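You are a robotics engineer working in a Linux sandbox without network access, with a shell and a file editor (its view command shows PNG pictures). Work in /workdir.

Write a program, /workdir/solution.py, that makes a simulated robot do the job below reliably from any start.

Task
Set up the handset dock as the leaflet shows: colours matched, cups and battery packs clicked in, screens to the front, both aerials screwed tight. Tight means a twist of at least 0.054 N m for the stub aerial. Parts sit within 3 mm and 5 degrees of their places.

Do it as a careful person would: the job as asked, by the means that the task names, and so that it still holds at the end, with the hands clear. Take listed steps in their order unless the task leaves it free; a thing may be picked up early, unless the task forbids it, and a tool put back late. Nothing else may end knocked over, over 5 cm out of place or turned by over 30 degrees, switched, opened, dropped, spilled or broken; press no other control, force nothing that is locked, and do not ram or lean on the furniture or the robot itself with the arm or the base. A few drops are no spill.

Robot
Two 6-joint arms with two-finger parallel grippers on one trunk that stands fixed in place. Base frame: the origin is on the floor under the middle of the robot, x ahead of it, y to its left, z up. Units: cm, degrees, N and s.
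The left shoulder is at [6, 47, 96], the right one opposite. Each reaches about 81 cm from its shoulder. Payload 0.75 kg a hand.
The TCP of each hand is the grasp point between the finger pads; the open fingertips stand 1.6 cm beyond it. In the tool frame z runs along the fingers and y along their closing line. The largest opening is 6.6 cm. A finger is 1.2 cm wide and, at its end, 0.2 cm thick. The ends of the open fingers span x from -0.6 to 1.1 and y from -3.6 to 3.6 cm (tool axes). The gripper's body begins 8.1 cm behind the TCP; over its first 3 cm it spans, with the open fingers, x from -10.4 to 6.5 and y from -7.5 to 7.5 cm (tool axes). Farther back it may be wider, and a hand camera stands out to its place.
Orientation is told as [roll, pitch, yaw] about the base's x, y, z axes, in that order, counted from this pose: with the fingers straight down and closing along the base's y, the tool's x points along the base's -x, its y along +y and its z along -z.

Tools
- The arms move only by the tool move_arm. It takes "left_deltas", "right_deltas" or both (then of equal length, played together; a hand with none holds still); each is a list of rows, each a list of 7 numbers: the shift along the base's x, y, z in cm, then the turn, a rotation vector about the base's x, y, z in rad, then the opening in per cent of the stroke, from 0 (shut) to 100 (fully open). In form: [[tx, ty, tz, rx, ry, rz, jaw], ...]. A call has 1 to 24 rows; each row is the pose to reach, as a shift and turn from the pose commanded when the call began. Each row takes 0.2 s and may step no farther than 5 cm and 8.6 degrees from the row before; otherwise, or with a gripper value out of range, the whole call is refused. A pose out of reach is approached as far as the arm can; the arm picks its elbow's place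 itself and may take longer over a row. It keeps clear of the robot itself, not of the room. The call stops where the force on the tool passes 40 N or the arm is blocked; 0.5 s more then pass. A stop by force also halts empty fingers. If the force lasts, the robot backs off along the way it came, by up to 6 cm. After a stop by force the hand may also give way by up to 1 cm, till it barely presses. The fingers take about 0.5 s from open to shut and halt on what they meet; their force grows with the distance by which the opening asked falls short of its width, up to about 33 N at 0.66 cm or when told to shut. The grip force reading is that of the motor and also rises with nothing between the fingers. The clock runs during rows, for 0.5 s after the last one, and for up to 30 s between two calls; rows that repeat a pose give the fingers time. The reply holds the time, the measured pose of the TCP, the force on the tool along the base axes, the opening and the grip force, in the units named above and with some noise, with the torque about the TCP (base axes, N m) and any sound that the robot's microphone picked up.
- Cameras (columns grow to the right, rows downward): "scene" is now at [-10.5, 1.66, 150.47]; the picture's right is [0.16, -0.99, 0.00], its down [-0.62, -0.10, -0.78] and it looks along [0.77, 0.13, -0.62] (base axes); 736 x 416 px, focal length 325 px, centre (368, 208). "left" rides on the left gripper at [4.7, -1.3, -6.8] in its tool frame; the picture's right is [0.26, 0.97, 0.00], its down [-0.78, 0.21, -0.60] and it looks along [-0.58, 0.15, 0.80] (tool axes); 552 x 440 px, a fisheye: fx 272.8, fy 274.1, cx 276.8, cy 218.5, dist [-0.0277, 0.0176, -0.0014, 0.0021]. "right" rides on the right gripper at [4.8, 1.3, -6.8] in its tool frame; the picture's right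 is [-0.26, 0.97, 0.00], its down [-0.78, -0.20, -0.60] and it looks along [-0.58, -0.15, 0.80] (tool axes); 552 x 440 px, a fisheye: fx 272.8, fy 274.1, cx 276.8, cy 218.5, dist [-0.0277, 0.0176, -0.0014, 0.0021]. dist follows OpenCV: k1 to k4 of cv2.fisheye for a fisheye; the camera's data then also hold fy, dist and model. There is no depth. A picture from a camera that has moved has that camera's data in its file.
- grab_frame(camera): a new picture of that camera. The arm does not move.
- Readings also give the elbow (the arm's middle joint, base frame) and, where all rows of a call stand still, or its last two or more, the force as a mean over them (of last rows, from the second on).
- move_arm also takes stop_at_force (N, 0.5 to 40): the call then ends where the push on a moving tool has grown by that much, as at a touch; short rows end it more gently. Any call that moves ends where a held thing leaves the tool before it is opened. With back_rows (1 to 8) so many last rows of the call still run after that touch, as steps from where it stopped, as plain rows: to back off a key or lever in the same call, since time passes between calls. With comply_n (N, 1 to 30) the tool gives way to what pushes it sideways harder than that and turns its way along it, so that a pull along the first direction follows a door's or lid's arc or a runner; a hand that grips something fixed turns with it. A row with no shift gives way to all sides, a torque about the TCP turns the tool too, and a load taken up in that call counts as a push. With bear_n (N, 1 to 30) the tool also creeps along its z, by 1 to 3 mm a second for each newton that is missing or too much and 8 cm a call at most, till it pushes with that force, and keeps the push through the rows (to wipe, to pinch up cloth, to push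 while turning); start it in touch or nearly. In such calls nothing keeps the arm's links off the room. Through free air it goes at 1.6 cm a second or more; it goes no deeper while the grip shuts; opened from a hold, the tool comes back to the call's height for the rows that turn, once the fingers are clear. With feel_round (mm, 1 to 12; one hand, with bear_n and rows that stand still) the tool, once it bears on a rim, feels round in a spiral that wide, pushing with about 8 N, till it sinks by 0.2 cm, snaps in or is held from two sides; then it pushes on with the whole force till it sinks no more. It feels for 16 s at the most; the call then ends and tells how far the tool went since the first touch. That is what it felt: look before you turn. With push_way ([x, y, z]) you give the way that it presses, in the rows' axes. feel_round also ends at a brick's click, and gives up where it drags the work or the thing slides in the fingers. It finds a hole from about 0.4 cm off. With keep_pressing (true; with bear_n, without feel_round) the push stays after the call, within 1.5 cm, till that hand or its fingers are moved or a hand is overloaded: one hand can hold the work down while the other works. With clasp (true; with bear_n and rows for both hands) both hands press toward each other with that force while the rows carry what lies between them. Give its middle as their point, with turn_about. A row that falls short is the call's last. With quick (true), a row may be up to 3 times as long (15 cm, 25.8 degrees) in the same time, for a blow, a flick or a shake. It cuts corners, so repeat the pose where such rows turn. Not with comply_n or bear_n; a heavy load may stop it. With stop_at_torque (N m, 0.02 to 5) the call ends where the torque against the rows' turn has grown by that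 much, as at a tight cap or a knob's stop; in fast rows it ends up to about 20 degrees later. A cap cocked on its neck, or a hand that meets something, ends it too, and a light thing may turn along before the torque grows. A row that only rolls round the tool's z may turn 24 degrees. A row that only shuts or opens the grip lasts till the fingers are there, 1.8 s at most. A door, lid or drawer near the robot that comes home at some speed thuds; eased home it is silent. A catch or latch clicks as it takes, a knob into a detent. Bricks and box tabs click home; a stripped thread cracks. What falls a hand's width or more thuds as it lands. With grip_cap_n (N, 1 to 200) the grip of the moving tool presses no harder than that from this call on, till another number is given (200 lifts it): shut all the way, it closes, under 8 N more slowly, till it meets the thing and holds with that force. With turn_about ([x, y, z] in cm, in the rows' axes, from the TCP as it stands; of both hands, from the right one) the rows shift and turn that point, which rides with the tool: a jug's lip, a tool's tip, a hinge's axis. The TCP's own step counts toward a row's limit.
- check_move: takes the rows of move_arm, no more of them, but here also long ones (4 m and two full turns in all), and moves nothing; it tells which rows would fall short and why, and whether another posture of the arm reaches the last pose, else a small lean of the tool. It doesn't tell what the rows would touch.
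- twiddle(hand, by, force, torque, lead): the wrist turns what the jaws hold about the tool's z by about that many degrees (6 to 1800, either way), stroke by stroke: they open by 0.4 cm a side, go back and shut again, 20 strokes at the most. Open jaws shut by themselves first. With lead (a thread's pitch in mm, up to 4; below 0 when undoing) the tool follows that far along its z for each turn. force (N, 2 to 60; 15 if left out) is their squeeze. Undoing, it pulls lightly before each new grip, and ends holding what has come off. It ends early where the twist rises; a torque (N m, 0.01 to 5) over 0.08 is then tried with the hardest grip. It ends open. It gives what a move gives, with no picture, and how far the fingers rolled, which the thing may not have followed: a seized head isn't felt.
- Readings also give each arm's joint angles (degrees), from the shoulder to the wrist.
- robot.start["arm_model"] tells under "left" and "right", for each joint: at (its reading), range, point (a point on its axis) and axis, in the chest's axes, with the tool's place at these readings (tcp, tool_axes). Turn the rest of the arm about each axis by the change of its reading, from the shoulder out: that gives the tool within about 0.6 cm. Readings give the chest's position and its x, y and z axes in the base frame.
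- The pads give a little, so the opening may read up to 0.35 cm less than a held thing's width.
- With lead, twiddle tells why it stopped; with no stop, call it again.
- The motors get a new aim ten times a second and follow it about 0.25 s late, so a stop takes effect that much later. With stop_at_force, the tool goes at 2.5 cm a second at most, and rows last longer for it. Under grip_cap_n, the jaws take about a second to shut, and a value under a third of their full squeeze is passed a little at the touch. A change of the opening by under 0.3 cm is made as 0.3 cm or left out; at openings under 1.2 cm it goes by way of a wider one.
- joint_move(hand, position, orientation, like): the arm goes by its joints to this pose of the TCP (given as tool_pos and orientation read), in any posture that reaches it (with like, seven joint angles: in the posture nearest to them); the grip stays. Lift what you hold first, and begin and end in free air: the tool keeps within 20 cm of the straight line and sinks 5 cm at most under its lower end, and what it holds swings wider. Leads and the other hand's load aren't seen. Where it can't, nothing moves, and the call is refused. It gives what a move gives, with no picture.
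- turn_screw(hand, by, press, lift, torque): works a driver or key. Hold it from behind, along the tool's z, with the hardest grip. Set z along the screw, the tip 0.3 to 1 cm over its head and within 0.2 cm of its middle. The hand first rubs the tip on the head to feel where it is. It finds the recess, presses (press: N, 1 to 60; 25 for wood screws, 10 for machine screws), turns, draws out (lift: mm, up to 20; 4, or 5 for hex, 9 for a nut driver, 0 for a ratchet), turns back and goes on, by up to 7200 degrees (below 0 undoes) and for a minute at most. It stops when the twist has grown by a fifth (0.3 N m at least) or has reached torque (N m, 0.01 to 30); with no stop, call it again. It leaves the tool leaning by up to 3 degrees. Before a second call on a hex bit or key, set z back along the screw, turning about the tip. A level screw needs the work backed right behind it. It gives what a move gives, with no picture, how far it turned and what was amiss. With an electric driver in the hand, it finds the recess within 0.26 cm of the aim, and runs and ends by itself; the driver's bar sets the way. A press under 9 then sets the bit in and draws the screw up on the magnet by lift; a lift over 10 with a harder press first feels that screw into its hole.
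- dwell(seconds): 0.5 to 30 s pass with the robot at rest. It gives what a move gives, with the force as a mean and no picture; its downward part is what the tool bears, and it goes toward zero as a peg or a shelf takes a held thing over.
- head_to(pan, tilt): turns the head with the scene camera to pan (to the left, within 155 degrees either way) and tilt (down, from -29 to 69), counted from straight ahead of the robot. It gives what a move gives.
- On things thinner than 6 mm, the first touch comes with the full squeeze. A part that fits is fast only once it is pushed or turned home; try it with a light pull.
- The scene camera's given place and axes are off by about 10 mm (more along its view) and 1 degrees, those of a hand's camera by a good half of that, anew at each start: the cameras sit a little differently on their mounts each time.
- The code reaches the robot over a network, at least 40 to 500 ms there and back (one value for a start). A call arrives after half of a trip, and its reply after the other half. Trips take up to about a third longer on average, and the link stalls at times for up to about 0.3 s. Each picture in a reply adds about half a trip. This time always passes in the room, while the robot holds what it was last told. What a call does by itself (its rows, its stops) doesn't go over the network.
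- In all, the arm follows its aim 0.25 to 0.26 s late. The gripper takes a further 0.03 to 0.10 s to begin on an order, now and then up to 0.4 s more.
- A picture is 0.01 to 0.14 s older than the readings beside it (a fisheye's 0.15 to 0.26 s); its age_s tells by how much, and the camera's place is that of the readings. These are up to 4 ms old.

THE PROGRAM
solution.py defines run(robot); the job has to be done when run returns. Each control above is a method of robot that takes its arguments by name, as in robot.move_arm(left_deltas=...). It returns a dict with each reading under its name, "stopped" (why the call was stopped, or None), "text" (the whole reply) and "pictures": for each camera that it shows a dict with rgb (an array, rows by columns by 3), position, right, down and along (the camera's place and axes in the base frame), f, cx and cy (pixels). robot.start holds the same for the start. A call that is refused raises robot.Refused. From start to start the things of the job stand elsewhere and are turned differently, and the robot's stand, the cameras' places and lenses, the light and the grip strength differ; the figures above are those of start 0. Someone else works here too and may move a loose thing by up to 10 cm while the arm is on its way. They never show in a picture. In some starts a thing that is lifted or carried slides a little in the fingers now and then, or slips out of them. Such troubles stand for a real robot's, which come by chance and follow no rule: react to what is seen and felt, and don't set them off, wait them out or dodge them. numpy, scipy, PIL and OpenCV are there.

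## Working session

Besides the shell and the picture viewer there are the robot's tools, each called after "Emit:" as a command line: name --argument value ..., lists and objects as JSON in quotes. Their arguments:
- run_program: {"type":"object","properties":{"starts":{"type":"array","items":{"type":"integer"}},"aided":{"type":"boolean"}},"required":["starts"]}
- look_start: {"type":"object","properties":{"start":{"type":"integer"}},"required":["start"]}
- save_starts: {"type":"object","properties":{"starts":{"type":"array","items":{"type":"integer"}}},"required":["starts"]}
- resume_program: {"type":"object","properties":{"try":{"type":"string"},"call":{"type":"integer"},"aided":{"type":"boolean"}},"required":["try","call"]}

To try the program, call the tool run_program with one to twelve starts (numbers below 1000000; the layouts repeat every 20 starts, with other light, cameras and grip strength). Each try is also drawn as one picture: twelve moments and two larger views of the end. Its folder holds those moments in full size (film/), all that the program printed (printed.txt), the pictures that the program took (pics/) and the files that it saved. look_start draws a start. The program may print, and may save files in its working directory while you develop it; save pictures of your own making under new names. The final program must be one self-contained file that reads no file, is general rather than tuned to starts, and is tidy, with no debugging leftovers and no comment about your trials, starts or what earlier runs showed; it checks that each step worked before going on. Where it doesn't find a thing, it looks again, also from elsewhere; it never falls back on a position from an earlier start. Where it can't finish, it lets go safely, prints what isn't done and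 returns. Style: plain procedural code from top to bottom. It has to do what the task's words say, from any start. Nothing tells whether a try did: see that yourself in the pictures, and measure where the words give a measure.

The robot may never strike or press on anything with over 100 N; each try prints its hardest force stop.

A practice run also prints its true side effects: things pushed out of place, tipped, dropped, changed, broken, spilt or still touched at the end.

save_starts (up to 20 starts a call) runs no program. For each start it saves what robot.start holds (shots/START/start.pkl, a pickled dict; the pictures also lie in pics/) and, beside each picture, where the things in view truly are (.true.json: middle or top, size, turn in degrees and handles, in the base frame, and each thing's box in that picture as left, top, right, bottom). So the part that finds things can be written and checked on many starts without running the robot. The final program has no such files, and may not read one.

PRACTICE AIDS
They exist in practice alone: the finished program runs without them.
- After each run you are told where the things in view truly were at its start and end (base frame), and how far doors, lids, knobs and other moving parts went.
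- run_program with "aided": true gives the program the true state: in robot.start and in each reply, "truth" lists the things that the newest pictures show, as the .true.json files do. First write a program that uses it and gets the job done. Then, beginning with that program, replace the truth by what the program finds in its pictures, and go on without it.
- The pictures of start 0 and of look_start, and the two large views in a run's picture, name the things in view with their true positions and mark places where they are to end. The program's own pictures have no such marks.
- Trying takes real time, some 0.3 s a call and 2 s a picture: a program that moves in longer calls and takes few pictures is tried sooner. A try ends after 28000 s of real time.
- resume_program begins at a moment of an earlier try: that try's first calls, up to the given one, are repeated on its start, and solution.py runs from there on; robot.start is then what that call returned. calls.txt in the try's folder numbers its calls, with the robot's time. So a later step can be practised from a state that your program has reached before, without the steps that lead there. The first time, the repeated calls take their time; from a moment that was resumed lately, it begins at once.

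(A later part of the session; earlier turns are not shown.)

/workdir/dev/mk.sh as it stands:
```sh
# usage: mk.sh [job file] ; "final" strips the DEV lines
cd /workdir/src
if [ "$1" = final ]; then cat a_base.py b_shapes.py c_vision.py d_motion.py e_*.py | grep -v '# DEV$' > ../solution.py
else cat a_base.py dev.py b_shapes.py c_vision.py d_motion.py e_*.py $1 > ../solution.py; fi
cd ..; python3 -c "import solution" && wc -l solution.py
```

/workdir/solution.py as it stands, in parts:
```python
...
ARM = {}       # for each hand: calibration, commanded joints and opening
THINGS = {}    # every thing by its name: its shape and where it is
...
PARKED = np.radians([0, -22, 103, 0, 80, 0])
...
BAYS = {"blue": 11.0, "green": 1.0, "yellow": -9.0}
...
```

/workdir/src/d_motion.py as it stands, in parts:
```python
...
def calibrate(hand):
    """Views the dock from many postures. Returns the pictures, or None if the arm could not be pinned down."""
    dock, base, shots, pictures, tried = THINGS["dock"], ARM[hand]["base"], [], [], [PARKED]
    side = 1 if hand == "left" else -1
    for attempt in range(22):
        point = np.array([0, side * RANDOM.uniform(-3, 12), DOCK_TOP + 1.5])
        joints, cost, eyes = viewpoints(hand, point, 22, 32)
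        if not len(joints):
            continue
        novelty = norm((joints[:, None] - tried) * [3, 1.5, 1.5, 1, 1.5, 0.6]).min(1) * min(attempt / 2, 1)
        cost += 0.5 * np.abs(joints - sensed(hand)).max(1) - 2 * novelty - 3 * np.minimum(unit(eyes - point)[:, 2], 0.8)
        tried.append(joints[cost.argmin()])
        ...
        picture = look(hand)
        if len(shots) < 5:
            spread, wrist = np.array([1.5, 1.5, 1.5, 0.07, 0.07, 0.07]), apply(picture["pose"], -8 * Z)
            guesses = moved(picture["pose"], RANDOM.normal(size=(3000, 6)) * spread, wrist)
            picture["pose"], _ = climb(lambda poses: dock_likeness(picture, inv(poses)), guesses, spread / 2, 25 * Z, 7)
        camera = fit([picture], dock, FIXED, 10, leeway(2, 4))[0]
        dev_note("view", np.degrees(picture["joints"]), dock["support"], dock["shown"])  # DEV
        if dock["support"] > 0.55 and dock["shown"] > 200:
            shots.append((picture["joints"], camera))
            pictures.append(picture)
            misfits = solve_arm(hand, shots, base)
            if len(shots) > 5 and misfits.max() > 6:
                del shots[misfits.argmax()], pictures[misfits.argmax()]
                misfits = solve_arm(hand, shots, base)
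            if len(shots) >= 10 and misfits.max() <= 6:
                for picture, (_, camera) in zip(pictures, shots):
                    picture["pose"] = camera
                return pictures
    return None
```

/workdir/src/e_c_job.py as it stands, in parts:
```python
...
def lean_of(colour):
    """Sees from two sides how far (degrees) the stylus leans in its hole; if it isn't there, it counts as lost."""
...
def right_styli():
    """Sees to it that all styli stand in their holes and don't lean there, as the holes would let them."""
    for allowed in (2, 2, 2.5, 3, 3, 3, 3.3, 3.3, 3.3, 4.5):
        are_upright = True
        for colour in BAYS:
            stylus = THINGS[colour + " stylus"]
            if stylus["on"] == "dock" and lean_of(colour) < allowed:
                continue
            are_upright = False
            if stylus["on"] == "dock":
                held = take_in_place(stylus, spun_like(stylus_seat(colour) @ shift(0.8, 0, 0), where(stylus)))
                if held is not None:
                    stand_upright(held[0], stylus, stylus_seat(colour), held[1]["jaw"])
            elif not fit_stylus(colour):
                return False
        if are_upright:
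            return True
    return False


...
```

```bash
cd /workdir && sed -n 1300,1790p solution.py
```

```text
# For each kind: closing axis, width, the point between the pads, how far the fingertips reach past it, and a cost.
GRIPS = dict(
    handset=[(Y, 5.2, (0, 0, z), 0.7, 0.06 * abs(z - 6.5)) for z in (3, 5, 7, 9, 11)],
    cup=[(X, 3.8, (0, y, 2.2), 0.6, 0.3 * abs(y)) for y in (-1.5, 0, 1.5)] + [(X, 3.8, (0, 0, 2.1), 0.1, 0.7)]
    + [(Z, 4.2, (0, y, 2.1), 0.5, 0.7) for y in (-2.85, 2.85)] + [(Y, 6.2, (0, 0, 2.1), 0.6, 1.5)],
    pack=[(Y, 4.2, (1.55, 0, z), 0.65, 0.3 * abs(z)) for z in (-1.5, 0, 1.5)]
    + [(Y, 4.2, (1.15, 0, z), 0.15, 1.0) for z in (-1.5, 1.5)],
    stylus=[(Y, 0.98, (0, 0, 9.0), 0.7, 0.1), (Y, 0.74, (0, 0, 6.8), 0.7, 0.03),
            (Y, 0.74, (0, 0, 5), 0.7, 0), (Y, 0.74, (0, 0, 6), 0.1, 0.7)],
    aerial=[(Y, 1.08, (0, 0, z), 0.7, 0.04 * abs(z - 6)) for z in (7.6, 6)] + [(Y, 1.08, (0, 0, 5.5), 0.2, 0.7)])

STROKE_JAW = 2.4


def grasps_of(thing):
    """Tool poses in the thing's axes, with the widths, the openings to come with, and the costs."""
    poses, widths, costs = [], [], []
    for closing, width, point, past, cost in GRIPS[thing["kind"]]:
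        for side in (closing, -closing):
            along = np.roll(closing, 1)
            axes = turn(closing, np.arange(0, 360, 15)) @ frame(np.c_[np.cross(side, along), side, along])
            poses += list(shift(*point) @ axes @ shift(-PAD[0], 0, past - FINGER[0, 0]))
            widths, costs = widths + [width] * len(axes), costs + [cost] * len(axes)
    poses, widths = np.array(poses), np.array(widths)
    jaws = np.minimum(widths + 2.4, WIDEST)
    own = hand_room(where(thing) @ poses, jaws,
                    [other for other in placed() if other is thing or rides_on(other, thing["name"])])
    keep = own > 0.25
    return dict(pose=poses[keep], width=widths[keep], jaw=jaws[keep], cost=(costs + (1 - own) ** 2)[keep])


def spins_of(thing):
    """The turns that leave the thing looking the same."""
    return turn(Z, np.arange(0, 360, 15 if thing["is_rod"] else 360))


def hover_height(thing, poses, tools):
    """How far above these tool poses the fingertips, and the thing in them, are clear of what they work on."""
    top = apply(poses, corners(thing))[..., 2].max(-1)
    return np.maximum(top - apply(tools, FINGER[0, 0] * Z)[..., 2] + 1.5, 4.5)


def rate(hand, thing, tools, jaws, heights, straightest=35):
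    """What it costs the hand to work on the thing at these tool poses and come from so far above them."""
    cost = np.full(len(tools), np.inf)
    index = np.flatnonzero(tools[:, 2, 2] < 0.2)
    cost[index] = strain(joints_for(hand, tools[index]), straightest) + 0.15 * (1 + tools[index, 2, 2])
    index = np.flatnonzero(np.isfinite(cost))
    cost[index] += 0.3 * strain(joints_for(hand, lifted(tools[index], heights[index])), 26)
    index = np.flatnonzero(np.isfinite(cost))
    others = [other for other in placed() if other is not thing and not rides_on(other, thing["name"])]
    for some in np.array_split(index, 1 + len(index) // 3000):
        space = hand_room(tools[some], jaws[some], others, KEEP_OUT)
        cost[some] += np.where(space > 0.2, 2 * (1 - space) ** 2, np.inf)
    return cost


def rate_grasps(hand, thing, poses, grasps):
    """For each pose of the thing and each grasp, the least cost, and the pose spun so as to have it."""
    spun = poses[:, None, None] @ spins_of(thing)[:, None]
    tools = spun @ grasps["pose"]
    shape = tools.shape[:3]
    cost = rate(hand, thing, tools.reshape(-1, 4, 4), np.broadcast_to(grasps["jaw"], shape).ravel(),
                hover_height(thing, spun, tools).ravel()).reshape(shape)
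    return cost.min(1), spun[np.arange(len(poses))[:, None], cost.argmin(1), 0]


def free_arcs(hand, aerial, pose, grasps):
    """For each grasp, the widest arc (degrees) that the hand can turn the aerial: its anticlockwise end and width."""
    tools = pose @ turn(Z, np.arange(0, 360, 5))[:, None] @ grasps["pose"]
    count = tools.size // 16
    costs = rate(hand, aerial, tools.reshape(-1, 4, 4), np.full(count, STROKE_JAW), np.full(count, 4.5))
    free = costs.reshape(72, -1) < 1.6
    runs = np.zeros((144, free.shape[1]), int)
    for k, row in enumerate([*free, *free]):
        runs[k] = row * (runs[k - 1] + 1)
    return 5 * runs.argmax(0), 5 * np.clip(runs.max(0) - 1, 0, 24)


def view_cost(hand, grasps):
    """What it costs to aim a rod's end, which the hand's camera has to see past the fingertips."""
    end, tips = (point - ARM[hand]["mount"][:3, 3] for point in (inv(grasps["pose"])[:, :3, 3], FINGER[0, 0] * Z))
    clear = np.degrees(np.arctan2(end[:, 0], end[:, 2]) - np.arctan2(tips[0], tips[2]))
    return np.where(clear < 9, 5, 0.012 * np.abs(clear - 22))


def free_stations(thing):
    """Poses in which the thing could be set down on the board for a new grasp, and their costs."""
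    poses, costs = [], []
    for up, cost in RESTS[thing["kind"]]:
        if cost is not None:
            yaws = [0] if thing["is_rod"] and up is Z else np.arange(0, 360, 30)
            some = resting(thing, up, grid([-12.5, 0], np.arange(-36, 37, 6.0), yaws))
            keep = (ground_height(apply(some, corners(thing)) * 1.02) == 0).all(1) & (thing_room(thing, some, 2.2) >= 1)
            poses += list(some[keep])
            costs += [cost] * keep.sum()
    return np.array(poses).reshape(-1, 4, 4), np.array(costs)


def plan(thing, goal):
    """The first move on the cheapest way to bring the thing to the goal, setting it down for new grasps if need be.

    Returns the hand, the grasp, the poses to take it from and to, and whether that is the goal; or None.
    """
    grasps = grasps_of(thing)
    poses, rest_costs = np.array([where(thing), goal]), np.zeros(2)
    for with_stations in (False, True):
        if with_stations:
            poses, rest_costs = (np.concatenate(pair) for pair in zip((poses, rest_costs), free_stations(thing)))
        costs, spun = (np.stack(column, 1)
                       for column in zip(*[rate_grasps(hand, thing, poses, grasps) for hand in HANDS]))
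        costs = costs + grasps["cost"] / 2
        for pose in thing["failed"]:
            costs[:2] += 0.6 * (norm((grasps["pose"] - pose).reshape(-1, 16)) < 0.5)
        costs[1] = 1.5 * costs[1] + 0.8 * grasps["cost"] + 0.4 * (1 + (goal @ grasps["pose"])[:, 2, 2])
        for side, hand in enumerate(HANDS if thing["is_rod"] else ()):
            costs[1, side] += view_cost(hand, grasps)
            if thing["kind"] == "aerial":
                end, width = free_arcs(hand, thing, goal, grasps)
                costs[1, side] += 90 / (width + 1)
                spun[1, side] = goal @ turn(Z, end - 0.2 * width)
        to_go = np.full(len(poses), np.inf)
        to_go[1] = 0
        for _ in range(3 * with_stations):
            onward = (costs + to_go[:, None, None]).min(0)
            to_go[2:] = (costs[2:] + onward).min((1, 2)) + 1.5 + rest_costs[2:]
        total = costs[0] + costs + (to_go + 0.01 * norm(poses[:, :3, 3] - poses[0, :3, 3]))[:, None, None]
        if total.min() < 2:
            break
    if not np.isfinite(total.min()):
        return None
    stop, side, k = np.unravel_index(total.argmin(), total.shape)
    grasp = {key: value[k] for key, value in grasps.items()}
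    return HANDS[side], grasp, spun[0, side, k], spun[stop, side, k], stop == 1


def fingertip_poses(leans):
    """Tool poses that have the fingertips at the origin and lean every way by these angles (degrees)."""
    lean, heading, spin = grid(leans, np.arange(0, 360, 30), np.arange(0, 360, 15)).T
    return turn(Z, heading) @ turn(Y, lean) @ turn(Z, spin) @ frame(STRAIGHT_DOWN) @ shift(*-FINGERTIP)


def plan_pinch(handset, most=6):
    """How to pinch the standing handset with its pack, at no more than this cost, or None.

    Returns the hand, its poses (in the handset's axes) to come down in and to pinch in, and the height to come from.
    The pinch is nearly square, since a handset that is made to lean would lever its cup out of the dock.
    """
    rolls = np.arange(-60, 61, 2.5)
    pitch, y, z, roll, flip = grid(np.arange(-20, 21, 5), [-0.7, 0, 0.7], [0, 0.3, 0.6, 1.3], rolls, [-90, 90]).T
    poses = frame(place=np.c_[np.full(len(y), 0.5), y, BAY_MIDDLE + z]) @ turn(X, roll)
    poses = poses @ turn(Y, pitch) @ turn(Z, flip) @ frame(STRAIGHT_DOWN) @ shift(*-PAD)
    tools, jaws = where(handset) @ poses, np.full(len(poses), WIDEST)
    own, heights = hand_room(tools, jaws, [handset] + riders(handset)), hover_height(handset, where(handset), tools)
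    to_enter = np.where(own > 0.25, 0.5 * (pitch / 20) ** 2 + 0.1 * np.hypot(y, z) + (1 - own) ** 2, np.inf)
    to_pinch = np.where((z < 1) & (np.abs(pitch) <= 5), (pitch / 4) ** 2 + 2 * y ** 2 + 4 * z ** 2, np.inf)
    to_enter, to_pinch = (np.reshape([cost + rate(hand, handset, tools, jaws, above, 31) for hand in HANDS],
                                     (2, -1, 2 * len(rolls)))
                          for cost, above in ((to_enter, heights), (to_pinch, 0 * heights)))
    total = to_enter.min(1) + to_pinch.min(1)
    side, k = np.unravel_index(total.argmin(), total.shape)
    entry, last = (k + total.shape[1] * cost[side, :, k].argmin() for cost in (to_enter, to_pinch))
    return (HANDS[side], poses[entry], poses[last], heights[entry]) if total.min() <= most else None


# ---------------------------------------------------------------- handling parts

SEARCH_LOW, SEARCH_HIGH = np.array([-22, -50]), np.array([25, 55])     # where on the table lost things are sought


def forget(thing):
    if is_placed(thing):
        thing["last_seen"] = where(thing)
    thing.update(on=None, at=None)


def look_for(thing, near):
    """Looks about a place from side after side till it is clear how the thing lies. If found, returns the pictures."""
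    pictures, margin = [], 0
    for _ in range(4):
        if margin < 0.25:
            pictures += look_at(np.r_[near, 2], HANDS, (22, 32), pictures)
            low, high = np.clip([near - 14, near + 14], SEARCH_LOW, SEARCH_HIGH) + [[0], [1]]
            margin = search(thing, pictures, low, high, len(pictures) > 2) if len(pictures) > 1 else 0
            near = centre(thing)[:2] if margin else near
    thing["is_doubtful"] = margin < 0.25
    return pictures if margin else []


def sightings(thing):
    """Looks over the whole table. Returns the places at which the thing's colour shows, those on the board first."""
    pictures, places = [], []
    for x, y in grid([-12, 8], [-36, -18, 0, 18, 36]):
        pictures += look_at(np.array([x, y, 2.0]), HANDS, (26, 36), pictures[-1:])
    images = [evidence(picture, thing) for picture in pictures]
    for low, high in ((BOARD_LOW, BOARD_HIGH), (SEARCH_LOW, SEARCH_HIGH)):
        for pose, merit in rough_guesses(thing, pictures, images, low, high)[:3]:
            place = apply(pose, thing["middle"])[:2]
            if merit > 0.03 and all(norm(place - other) > 8 for other in places):
                places.append(place)
    return places


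def find(thing):
    """Looks for a thing where it was last, then all over the table, and sees whether a loose pack is still in it."""
    forget(thing)
    last_places = [] if thing["last_seen"] is None else [apply(thing["last_seen"], thing["middle"])[:2]]
    for attempt in range(3):
        for place in sightings(thing) if attempt else last_places:
            pictures = look_for(thing, place)
            for pack in [pack for pack in riders(thing) if pictures and not is_clicked(pack)]:
                before = pack["at"]
                fit(pictures, pack, leeway(0.2, 2), 4)
                pack["at"] = before
                if centre(pack)[2] < ground_height(centre(pack)) or (pack["shown"] > 40 and not is_confirmed(pack)):
                    forget(pack)
            if pictures:
                return True
    return False


def holds(hand, thing):
    return thing["on"] == hand and opening(hand) > min(0.8 * thing["half"].min(), 0.3)


def is_in_place(picture, host):
    """Sees where the dock or a handset on the board lies now. Tells whether it seems to be about where it was."""
    if host is THINGS["dock"]:
        return track(picture, host, DOCK_LEEWAY) or not is_refuted(host)
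    if track(picture, host, SLIDING) is False:
        forget(host)
    return is_placed(host)


def inspect(hand, thing, host=None):
    """Sees how the thing lies in the fingers, and where its host lies. Tells whether both are about as expected."""
    if not holds(hand, thing):
        return False
    picture = look(hand)
    if track(picture, thing, leeway([0.25, 0.08, 0.25], [1.5, 4, 1.5], tool(hand)[:3, :3]), 3.5) is False:
        return False
    return host is None or is_in_place(picture, host)


def take(hand, thing, grasp):
    """Grips the thing with this grasp. Tells whether the hand then holds it."""
    planned = where(thing) @ grasp["pose"]
    height = hover_height(thing, where(thing), planned)
    park(other_hand(hand))
    if not travel(hand, joints_for(hand, lifted(planned, height)), grasp["jaw"]):
        return False
    for is_down in (False, True):
        if track(look(hand), thing, rest_leeway(thing, where(thing)), 1 if is_down else 3) is False:
            thing["failed"].append(grasp["pose"])
            forget(thing)
            break
        target = min(where(thing) @ spins_of(thing) @ grasp["pose"], key=lambda pose: norm(between(planned, pose)[3:]))
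        error = between(planned, target, PAD)
        if norm(error[:3]) > (0.6 if is_down else 1.0) or norm(error[3:]) > 0.2:
            break
        planned = target
        if not is_down and not descend(hand, lifted(target, 0.1), 0.2):
            thing["failed"].append(grasp["pose"])
            break
        if is_down:
            settle(hand, target, 0.13, 5, upright=0.7)
            grip(hand, 0, grip_cap_n=200)
            if abs(opening(hand) + 0.1 - grasp["width"]) > 0.35:
                thing["failed"].append(grasp["pose"])
                grip(hand, grasp["jaw"])
                break
            error, across = between(target, tool(hand), PAD), tool(hand)[:3, 1]
            error = np.r_[across * (error[:3] @ across), error[3:] - across * (error[3:] @ across)]
            attach(thing, hand, moved(target @ inv(grasp["pose"]), error, apply(target, PAD)))
            ARM[hand]["down"] = -tool(hand)[2, :3] * [1, 0, 1]
            return True
    rise(hand, planned[2, 3] + height - tool(hand)[2, 3])
    return False


def take_in_place(thing, goal):
    """Grips a thing on the dock high up, with room to bring it to the goal. Returns the hand and the grasp, or None."""
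    grasps = grasps_of(thing)
    costs, spun = (np.concatenate(column)
                   for column in zip(*[rate_grasps(hand, thing, goal[None], grasps) for hand in HANDS]))
    costs += grasps["cost"] - 0.1 * apply(grasps["pose"], PAD)[:, 2] + RANDOM.uniform(0, 0.06, costs.shape)
    if not np.isfinite(costs).any():
        return None
    side, k = np.unravel_index(costs.argmin(), costs.shape)
    hand, grasp = HANDS[side], {key: value[k] for key, value in grasps.items()}
    set_pose(thing, where(thing) @ inv(goal) @ spun[side, k])
    return (hand, grasp) if take(hand, thing, grasp) else None


def hold_board(hand, step):
    """Presses the board down, lest it go along when the dock makes this step on it. Tells whether the hand does."""
    spots = grid([-15, -12], np.arange(12, 37, 4) * (1 if hand == "left" else -1), [1])
    tools = (frame(place=spots)[:, None] @ fingertip_poses([10, 20])).reshape(-1, 4, 4)
    shut, dock = np.zeros(len(tools)), THINGS["dock"]
    costs = rate(hand, THINGS["board"], tools, shut, shut + 4) - 0.01 * np.abs(tools[:, 1, 3])
    costs -= 5 * hand_room(shift(*-step) @ tools, shut, [dock] + riders(dock))
    target = tools[costs.argmin()]
    park(other_hand(hand))
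    if not travel(hand, joints_for(hand, lifted(target, 4)), 0) or not descend(hand, target, 0.4):
        return False
    return all(nudge(hand, lifted(target, -1), -force * Z, step=0.5) for force in (0, 5, 12))


def shove(thing, tools, costs, step, press=0):
    """Moves the thing by the step with shut fingertips that press down so hard (N). Tells whether a hand could try.

    They start in one of these tool poses, which come at these costs.
    """
    shut = np.zeros(len(tools))
    heights = np.max([hover_height(other, where(other), tools) for other in [thing] + riders(thing)], 0)
    costs = np.array([costs + sum(rate(hand, thing, some, shut, heights) for some in (tools, shift(*step) @ tools))
                      for hand in HANDS])
    if not np.isfinite(costs).any():
        return False
    side, k = np.unravel_index(costs.argmin(), costs.shape)
    hand, target, push = HANDS[side], tools[k], -press * Z
    if thing is not THINGS["dock"]:
        park(other_hand(hand))
    elif not hold_board(other_hand(hand), step):
        return False
    if travel(hand, joints_for(hand, lifted(target, heights[k])), 0) and descend(hand, target, 0.2):
        for _ in range(12 + int(norm(step))):
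            done = between(target, tool(hand))[:3] @ unit(step)
            goal = shift(*(done + 1) * unit(step)) @ target
            if done > norm(step) - 0.5 or not nudge(hand, goal, push, step=0.3):
                break
            push = np.clip(push + between(tool(hand), goal)[:3] * [1.7, 1.7, 0], -15, 15)
        nudge(hand, shift(*-0.5 * unit(step)) @ tool(hand), push=np.zeros(3))
    rise(hand, target[2, 3] + heights[k] - tool(hand)[2, 3])
    if thing is THINGS["dock"]:
        rise(other_hand(hand), 5)
    return True


def drag_clear(thing):
    """Draws a thing that lies too close to others for a grasp a little into the open. Tells whether it was tried."""
    pose, above = where(thing), centre(thing) + 20 * Z
    surface = above[2] - cast(present_scene(), above, -Z[None])["depth"][0]
    top = np.r_[above[:2], max(surface, apply(pose, corners(thing))[:, 2].max() - 1)]
    if top[2] > ground_height(top) + 5 or thing_room(thing, pose[None], 5)[0] >= 1:
        return False
    steps = apply(turn(Z, np.arange(0, 360, 30)), 4 * X)
    space = sum(thing_room(thing, frame(place=share * steps) @ pose, 5) for share in (0.3, 1))
    space += ground_height(top + 1.6 * steps) >= 0
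    if not shove(thing, shift(*top) @ fingertip_poses([0, 20]), 0, steps[space.argmax()], 4):
        return False
    forget(thing)
    return True


def slide_dock(goal):
    """Pushes the dock along its length, by one end, to about this pose. Tells whether it got there."""
    dock = THINGS["dock"]
    side = np.sign((inv(where(dock)) @ goal)[1, 3])
    for _ in range(6):
        way = between(np.eye(4), inv(where(dock)) @ goal)
        if side * way[1] < 1:
            return True
        length, ahead = way[1] / np.ceil(abs(way[1]) / 7), side * where(dock)[:3, 1]
        spots = grid(np.arange(-4, 5), [-side * (dock["half"][1] + 1.2)], [1.3])
        poses = (frame(place=spots)[:, None] @ fingertip_poses([15, 25, 35, 45])).reshape(-1, 4, 4)
        tools, shut = where(dock) @ poses, np.zeros(len(poses))
        own = np.minimum(hand_room(tools, shut, [dock]), hand_room(shift(*1.5 * ahead) @ tools, shut, riders(dock)))
        veer = np.degrees(apply(poses, FINGERTIP)[:, 0] * length / DOCK_STEERING - way[5])
        costs = np.where(own > 0.5, 2 * (1 - own) ** 2 + 0.1 * np.abs(veer), np.inf)
        if not shove(dock, tools, costs, (abs(length) + 1.2) * ahead):
            break
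        set_pose(dock, shift(*abs(length) * ahead) @ where(dock))
        if not relocate_dock():
            break
    return False


def come_down(hand, host, target, height, jaw):
    """Brings the open hand from so far above down to target(), which goes with the host. Tells whether it did."""
    park(other_hand(hand))
    if not travel(hand, joints_for(hand, lifted(target(), height)), jaw):
        return False
    if not is_in_place(look(hand), host) or not descend(hand, target(), 0.25):
        return False
    settle(hand, target(), 0.2, 4)
    return True


def carry(hand, thing, pose):
    """Brings the held thing over this pose. Tells whether it got there with it."""
    target = pose @ inv(thing["at"])
    height = hover_height(thing, pose, target)
    for share in (1, 1, 0.85, 0.7):
        joints = joints_for(hand, lifted(target, share * height))
        if holds(hand, thing) and np.isfinite(strain(joints, 20)) and travel(hand, joints):
            return holds(hand, thing)
    return False


def let_go(hand, thing, jaw, onto=None):
    """Eases the hand, opens it and draws it up."""
    nudge(hand, tool(hand), push=np.zeros(3))
    height = hover_height(thing, where(thing), tool(hand))
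    attach(thing, onto)
    grip(hand, jaw)
    rise(hand, height)


def put_down(hand, thing, pose, jaw):
    """Sets the held thing, which hangs over this pose, down in it."""
    target = pose @ inv(thing["at"])
    descend(hand, lifted(target, 0.3), 0.25)
    settle(hand, lifted(target, 0.4), 0.2, 3, apply(inv(target), apply(pose, thing["middle"]) * [1, 1, 0]))
    for depth in (0, 0.15, 0.4, 0.7):
        before = tool(hand)[2, 3] - target[2, 3]
        nudge(hand, lifted(target, -depth), push=np.zeros(3))
        after = tool(hand)[2, 3] - target[2, 3]
        if after < -0.1 or (depth > 0 and before - 0.03 < after < 0.3):
            break
    was_held = holds(hand, thing)
    let_go(hand, thing, jaw)
    set_pose(thing, shift(*(centre(thing) - apply(pose, thing["middle"])) * [1, 1, 0]) @ pose)
    if not was_held or thing["is_doubtful"]:
        forget(thing)


def set_aside(hand, thing, jaw):
    """Frees the hand: sets the thing down on the board if it is still held, and else notes that it is lost."""
    poses, costs = free_stations(thing)
    for fall in (0, 0.5, 1, 1.5):
        if holds(hand, thing) and len(poses):
            rated, spun = rate_grasps(hand, thing, lifted(poses, fall),
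                                      dict(pose=inv(thing["at"])[None], jaw=np.array([jaw])))
            total = costs + rated[:, 0] + 0.2 * norm((spun[:, 0] - where(thing))[:, :3, :3].reshape(-1, 9))
            if np.isfinite(total).any() and carry(hand, thing, spun[total.argmin(), 0]):
                inspect(hand, thing)
                put_down(hand, thing, spun[total.argmin(), 0], jaw)
                if fall:
                    forget(thing)
                return
    forget(thing)
    grip(hand, WIDEST)


def give_up(hand, thing, grasp):
    """Sets the thing aside, so that it can be taken in another way, and makes sure of the dock's place."""
    thing["failed"].append(grasp["pose"])
    set_aside(hand, thing, grasp["jaw"])
    relocate_dock()


def has_stayed(hand, thing, seat, weights, within):
    """Looks, from elsewhere too if need be, whether the thing that was let go is within so many cm of its seat."""
    host, pictures, seen = THINGS[thing["on"]], [look(hand)], None
    for attempt in range(3):
        if attempt:
            pictures += look_at(centre(thing), [hand], (15, 24), pictures)
        set_pose(thing, seat())
        track(pictures[-1], host, DOCK_LEEWAY if host["name"] == "dock" else SLIDING)
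        if track(pictures[-1], thing, weights):
            seen = where(thing)
            if (np.abs(apply(inv(seat()) @ seen, corners(thing)) - corners(thing)) < within).all():
                set_pose(thing, seat())
                return True
    if seen is None:
        forget(thing)
    else:
        attach(thing, None, seen)
    return False


def fetch(thing, goal_of, host=None):
    """Brings a loose thing over its goal in the host. Returns the hand that holds it, grasp and goal; or None."""
    for _ in range(12):
        if not all(other is None or is_placed(other) or find(other) for other in (thing, host)) or goal_of() is None:
            return None
        move = plan(thing, goal_of())
        if move is None:
            if drag_clear(thing):
                continue
            return None
        hand, grasp, start, stop, is_goal = move
        set_pose(thing, start)
        if not take(hand, thing, grasp):
            continue
        rise(hand, hover_height(thing, where(thing), tool(hand)))
        if not carry(hand, thing, stop) or not inspect(hand, thing, host if is_goal else None):
            give_up(hand, thing, grasp)
        elif is_goal:
```

```bash
cd /workdir && sed -n 1790,1895p solution.py; grep -n "socket_error(" solution.py | cut -c1-160
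```

```text
        elif is_goal:
            return hand, grasp, stop
        else:
            put_down(hand, thing, stop, grasp["jaw"])
    return None


# ---------------------------------------------------------------- seating parts

# Where to aim at a socket, one go after another.
HOPS = [np.zeros(3)] * 3 + [apply(turn(Z, 140 * k), (0.2 + 0.02 * k) * X) for k in range(9)]


def socket_error(thing, goal, socket, point=(0, 0, 0)):
    """How far the thing is from its goal, in the socket's axes: the shift at a point of the socket, and the turn."""
    return between(np.eye(4), inv(socket) @ where(thing) @ inv(goal) @ socket, point)


def corners_to_try(hand, socket):
    """The socket's corners, first the one that is nearest to the arm's shoulder."""
    return np.sign(apply(inv(socket), ARM[hand]["base"][:3, 3])[:2]) * np.array([(1, 1), (-1, -1), (1, -1), (-1, 1)])


def slip_in(hand, thing, seat, half, depth, corner, host, firmly, overshoot):
    """Brings a box-shaped plug into its socket: a corner dips in, slides to the socket's corner, and the rest follows.

    seat() gives the thing's goal and the socket: the middle of its floor, with z up. Tells whether the plug went in.
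    """
    outward = np.r_[corner, 0]
    tip = outward * np.r_[half, 0]

    def aim(lean, inset, height):
        goal, socket = seat()
        step = np.r_[height * Z - inset * outward, np.cross(Z, outward / np.r_[half, 1]) * 0.15 * lean]
        return socket @ moved(np.eye(4), step, tip) @ inv(socket) @ goal @ inv(thing["at"])

    def push(lean, inset, height, down, aside):
        socket = seat()[1]
        nudge(hand, aim(lean, inset, height), socket[:3, :3] @ (aside * outward - down * Z), apply(socket, tip), rest=1)

    descend(hand, aim(1, 0.35, depth + 0.7), 0.2)
    if not inspect(hand, thing, host):
        return False
    point = apply(inv(aim(1, 0.35, depth)) @ seat()[1], tip + depth * Z)
    settle(hand, aim(1, 0.35, depth + 0.3), 0.15, 6, point)
    for height, down in ((depth - 0.05, 0), (depth - 0.3, 0), (depth - 0.35, 2.5)):
        push(1, 0.35, height, down, 0)
    for aside in firmly * np.array([0.3, 0.6, 1]):
        push(1, 0, depth - 0.45, 3, aside)
        if (socket_error(thing, *seat(), tip)[:2] * corner).max() > overshoot:
            return False
    for lean in (0.5, 0):
        push(lean, 0, depth - 0.5, 3.5, 0.75 * firmly)
    push(0, 0, depth - 0.68, 4, 0)
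    return socket_error(thing, *seat())[2] < depth - 0.2


def press_home(hand, thing, seat):
    """Presses the held thing straight down, harder and harder, till it clicks."""
    clicks, righting = LINK["clicks"], np.zeros(6)
    for force in range(7, 32, 4):
        goal, socket = seat()
        target = goal @ inv(thing["at"])
        went = nudge(hand, moved(target, righting, socket[:3, 3]), -force * Z, socket[:3, 3], rest=2)
        if LINK["clicks"] > clicks or not went:
            break
        righting[3:] += 0.7 * between(tool(hand), target)[3:]
    return LINK["clicks"] > clicks


def over_seat(thing, seat, height, aside):
    """The tool pose that holds the thing so high over its seat and so far aside."""
    goal, socket = seat()
    return socket @ shift(*(height * Z + aside)) @ inv(socket) @ goal @ inv(thing["at"])


def sinks_to(hand, thing, seat, height, aside, forces):
    """Lowers the held thing with these pushes (N) in turn. Tells whether it came down to this height over its seat."""
    for force in forces:
        nudge(hand, over_seat(thing, seat, height, aside), -force * Z, where(thing)[:3, 3])
        if socket_error(thing, *seat())[2] < height + 0.3:
            return True
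    return False


def hover(hand, thing, seat, rim, aside):
    """Holds the thing just over a rim that is so high over its seat on the dock. Tells whether all looks right."""
    descend(hand, over_seat(thing, seat, rim + 0.6, aside), 0.2)
    if not inspect(hand, thing, THINGS["dock"]):
        return False
    settle(hand, over_seat(thing, seat, rim + 0.35, aside), 0.1, 6, thing["at"][:3, 3], 0.3)
    return True


def pass_rim(hand, thing, seat, rim):
    """Lowers the held thing past a rim that is so high over its seat on the dock. Tells whether it got by.

    Where it comes down on the rim, the next go makes up for how far off it came, and later ones feel about.
    """
    allowance = np.zeros(3)
    for hop in HOPS:
        if not hover(hand, thing, seat, rim, hop + allowance):
            return False
        if sinks_to(hand, thing, seat, rim - 0.48, hop + allowance, (0, 1.5, 2 if thing["is_rod"] else 4)):
            return True
        error = socket_error(thing, *seat())[:3]
1803:def socket_error(thing, goal, socket, point=(0, 0, 0)):
1839:        if (socket_error(thing, *seat(), tip)[:2] * corner).max() > overshoot:
1844:    return socket_error(thing, *seat())[2] < depth - 0.2
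1870:        if socket_error(thing, *seat())[2] < height + 0.3:
1895:        error = socket_error(thing, *seat())[:3]
1909:        if thing["is_rod"] and socket_error(thing, *seat())[2] < depth - 1:
1911:        rise(hand, depth + 0.8 - socket_error(thing, *seat())[2])
1940:        felt, level = socket_error(aerial, *seat())[2], LINK["reading"][hand + "_tool_pos"][2]
1946:        sinks_to(hand, aerial, seat, felt - 0.5, socket_error(aerial, *seat())[:3] * [1, 1, 0], [1.5])
1950:        if 0.22 < drop < 0.65 and norm(socket_error(aerial, *seat())[:2]) < 0.35:
2003:        is_down = socket_error(aerial, *seat())[2] < 0.25 and not misses
```

```bash
cd /workdir && python3 - <<'E'
p='src/d_motion.py'
s=open(p).read()
old='''    """Views the dock from many postures. Returns the pictures, or None if the arm could not be pinned down."""
    dock, base, shots, pictures, tried = THINGS["dock"], ARM[hand]["base"], [], [], [PARKED]
'''
new='''    """Views the dock from many postures. Tells whether the arm's model could be fitted to these views."""
    dock, base, shots, tried = THINGS["dock"], ARM[hand]["base"], [], [PARKED]
'''
assert old in s; s=s.replace(old,new)
old='''            shots.append((picture["joints"], camera))
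            pictures.append(picture)
'''
assert old in s; s=s.replace(old,'''            shots.append((picture["joints"], camera))
''')
old="del shots[misfits.argmax()], pictures[misfits.argmax()]"
assert old in s; s=s.replace(old,"del shots[misfits.argmax()]")
old='''                for picture, (_, camera) in zip(pictures, shots):
                    picture["pose"] = camera
                return pictures
    return None
'''
assert old in s; s=s.replace(old,'''                return True
    return False
''')
open(p,'w').write(s)
p='src/e_c_job.py'
s=open(p).read()
old='''        are_upright = True
        for colour in BAYS:
            stylus = THINGS[colour + " stylus"]
            if stylus["on"] == "dock" and lean_of(colour) < allowed:
                continue
            are_upright = False
'''
new='''        leans = []
        for colour in BAYS:
            stylus = THINGS[colour + " stylus"]
            leans.append(lean_of(colour) if stylus["on"] == "dock" else np.inf)
            if leans[-1] < allowed:
                continue
'''
assert old in s; s=s.replace(old,new)
old='''        if are_upright:
            return True
'''
new='''        if max(leans) < allowed:
            print(f"The styli lean by {max(leans):.1f} degrees at most.")
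            return True
'''
assert old in s; s=s.replace(old,new)
open(p,'w').write(s)
E
grep -n "calibrate(" src/*.py; sh dev/mk.sh final && python3 dev/lint.py | grep -v "shadows\|unused local" | cut -c1-300; sed -n '/^def calibrate/,/^# ---/p' solution.py; sed -n '/^def lean_of/,/^def fit_aerial/p' solution.py; sed -n '/^def wake/,$p' solution.py; python3 -c "import solution"; grep -n "dev_\|DEV\|open(\|truth" solution.py
```

```text
src/d_motion.py:396:def calibrate(hand):
src/e_c_job.py:328:        if not calibrate(hand):
src/x_drag.py:10:    calibrate("left")
2360 solution.py
unused globals ['run']
default never used socket_error point
long [120, 120, 120, 120, 120, 120, 120, 120, 120, 120, 120, 120] 0 0
[]
def calibrate(hand):
    """Views the dock from many postures. Tells whether the arm's model could be fitted to these views."""
    dock, base, shots, tried = THINGS["dock"], ARM[hand]["base"], [], [PARKED]
    side = 1 if hand == "left" else -1
    for attempt in range(22):
        point = np.array([0, side * RANDOM.uniform(-3, 12), DOCK_TOP + 1.5])
        joints, cost, eyes = viewpoints(hand, point, 22, 32)
        if not len(joints):
            continue
        novelty = norm((joints[:, None] - tried) * [3, 1.5, 1.5, 1, 1.5, 0.6]).min(1) * min(attempt / 2, 1)
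        cost += 0.5 * np.abs(joints - sensed(hand)).max(1) - 2 * novelty - 3 * np.minimum(unit(eyes - point)[:, 2], 0.8)
        tried.append(joints[cost.argmin()])
        travel(hand, tried[-1], WIDEST)
        picture = look(hand)
        if len(shots) < 5:
            spread, wrist = np.array([1.5, 1.5, 1.5, 0.07, 0.07, 0.07]), apply(picture["pose"], -8 * Z)
            guesses = moved(picture["pose"], RANDOM.normal(size=(3000, 6)) * spread, wrist)
            picture["pose"], _ = climb(lambda poses: dock_likeness(picture, inv(poses)), guesses, spread / 2, 25 * Z, 7)
        camera = fit([picture], dock, FIXED, 10, leeway(2, 4))[0]
        if dock["support"] > 0.55 and dock["shown"] > 200:
            shots.append((picture["joints"], camera))
            misfits = solve_arm(hand, shots, base)
            if len(shots) > 5 and misfits.max() > 6:
                del shots[misfits.argmax()]
                misfits = solve_arm(hand, shots, base)
            if len(shots) >= 10 and misfits.max() <= 6:
                return True
    return False


# ---------------------------------------------------------------- planning grasps
def lean_of(colour):
    """Sees from two sides how far (degrees) the stylus leans in its hole; if it isn't there, it counts as lost."""
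    stylus, pictures, views = THINGS[colour + " stylus"], [], []
    weights, pivot = leeway(0.05, [4, 4, 0.1], pivot=-3.7 * Z), stylus["middle"] - 3.7 * Z
    for _ in range(5):
        for picture in look_at(centre(stylus), HANDS, (17, 24), pictures, steep=0):
            pictures.append(picture)
            if track(picture, THINGS["dock"], DOCK_LEEWAY) and track(picture, stylus, weights, 1):
                views.append(picture)
        if len(views) == 2:
            set_pose(stylus, shift(*apply(stylus_seat(colour), pivot) - apply(where(stylus), pivot)) @ where(stylus))
            fit(views, stylus, weights, 4)
            return np.degrees(np.arcsin(norm(where(stylus)[:2, 2])))
    forget(stylus)
    return np.inf


def right_styli():
    """Sees to it that all styli stand in their holes and don't lean there, as the holes would let them."""
    for allowed in (2, 2, 2.5, 3, 3, 3, 3.3, 3.3, 3.3, 4.5):
        leans = []
        for colour in BAYS:
            stylus = THINGS[colour + " stylus"]
            leans.append(lean_of(colour) if stylus["on"] == "dock" else np.inf)
            if leans[-1] < allowed:
                continue
            if stylus["on"] == "dock":
                held = take_in_place(stylus, spun_like(stylus_seat(colour) @ shift(0.8, 0, 0), where(stylus)))
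                if held is not None:
                    stand_upright(held[0], stylus, stylus_seat(colour), held[1]["jaw"])
            elif not fit_stylus(colour):
                return False
        if max(leans) < allowed:
            print(f"The styli lean by {max(leans):.1f} degrees at most.")
            return True
    return False


def fit_aerial(side):
def wake(robot):
    LINK.update(robot=robot, reading=robot.start, clicks=0, pops=0)
    add_kit()
    for hand in HANDS:
        ARM[hand] = dict(base=SHOULDER[hand], offset=np.zeros(6), mount=MOUNT[hand], aim=sensed(hand), astray=True,
                         bias=np.zeros(6), jaw=WIDEST)
        ARM[hand]["given_mount"] = inv(tool(hand)) @ given_pose(robot.start["pictures"][hand])


def survey():
    """Finds the dock, calibrates the arms on it and looks for all parts. Tells whether work can begin."""
    for hand in HANDS:
        set_aim(hand, PARKED)
    dock = find_dock()
    if dock is None:
        return False
    for hand in HANDS:
        ARM[hand]["base"] = ARM[hand]["stand"] = inv(dock) @ SHOULDER[hand]
    pictures = []
    for hand, side in zip(HANDS, (1, -1)):
        if not calibrate(hand):
            return False
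        for x, y in ((-10, 16), (2, 24), (2, 35), (-9, 32)):
            pictures += look_at(np.array([x, side * y, 2.0]), [hand], (27, 34), pictures[-1:], steep=3)
        park(hand)
    for kind in ("handset", "cup", "stylus", "pack", "aerial"):
        for thing in of_kind(kind):
            thing["is_doubtful"] = search(thing, pictures) < 0.25
    return all(find(thing) for thing in parts() if thing["is_doubtful"])


def persist(step, *arguments):
    """Tries a step till it is done, but not for ever."""
    return any(step(*arguments) for _ in range(5))


def run(robot):
    steps = [("finding the dock and its parts", survey)]
    steps += [(f"the {colour} cup", fit_cup, colour) for colour in ("green", "blue", "yellow")]
    steps += [(f"the {colour} handset", fit_handset, colour) for colour in ("green", "blue", "yellow")]
    steps += [(f"the {colour} handset's pack", click_pack, colour) for colour in ("blue", "yellow", "green")]
    steps += [("putting the dock back", put_dock_back)]
    steps += [(f"checking the {colour} cup", press_cup_again, colour) for colour in ("green", "blue", "yellow")]
    steps += [(f"the {colour} stylus", fit_stylus, colour) for colour in ("green", "yellow", "blue")]
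    steps += [("setting the styli upright", right_styli)]
    steps += [(f"the {side} aerial", fit_aerial, side) for side in STUDS]
    steps += [("checking the styli", right_styli)]
    wake(robot)
    while steps and persist(*steps[0][1:]):
        steps.pop(0)
    for hand in HANDS:
        park(hand)
    print("Not done: " + ", ".join(step[0] for step in steps) if steps else "The dock is set up.")
2063:def lies_open(handset):
2087:    if not (lies_open(handset) and plan(pack, pack_seat(handset))) and not set_on_board(handset, X):
2092:    held = fetch(pack, lambda: pack_seat(handset) if lies_open(handset) else None, handset)
```

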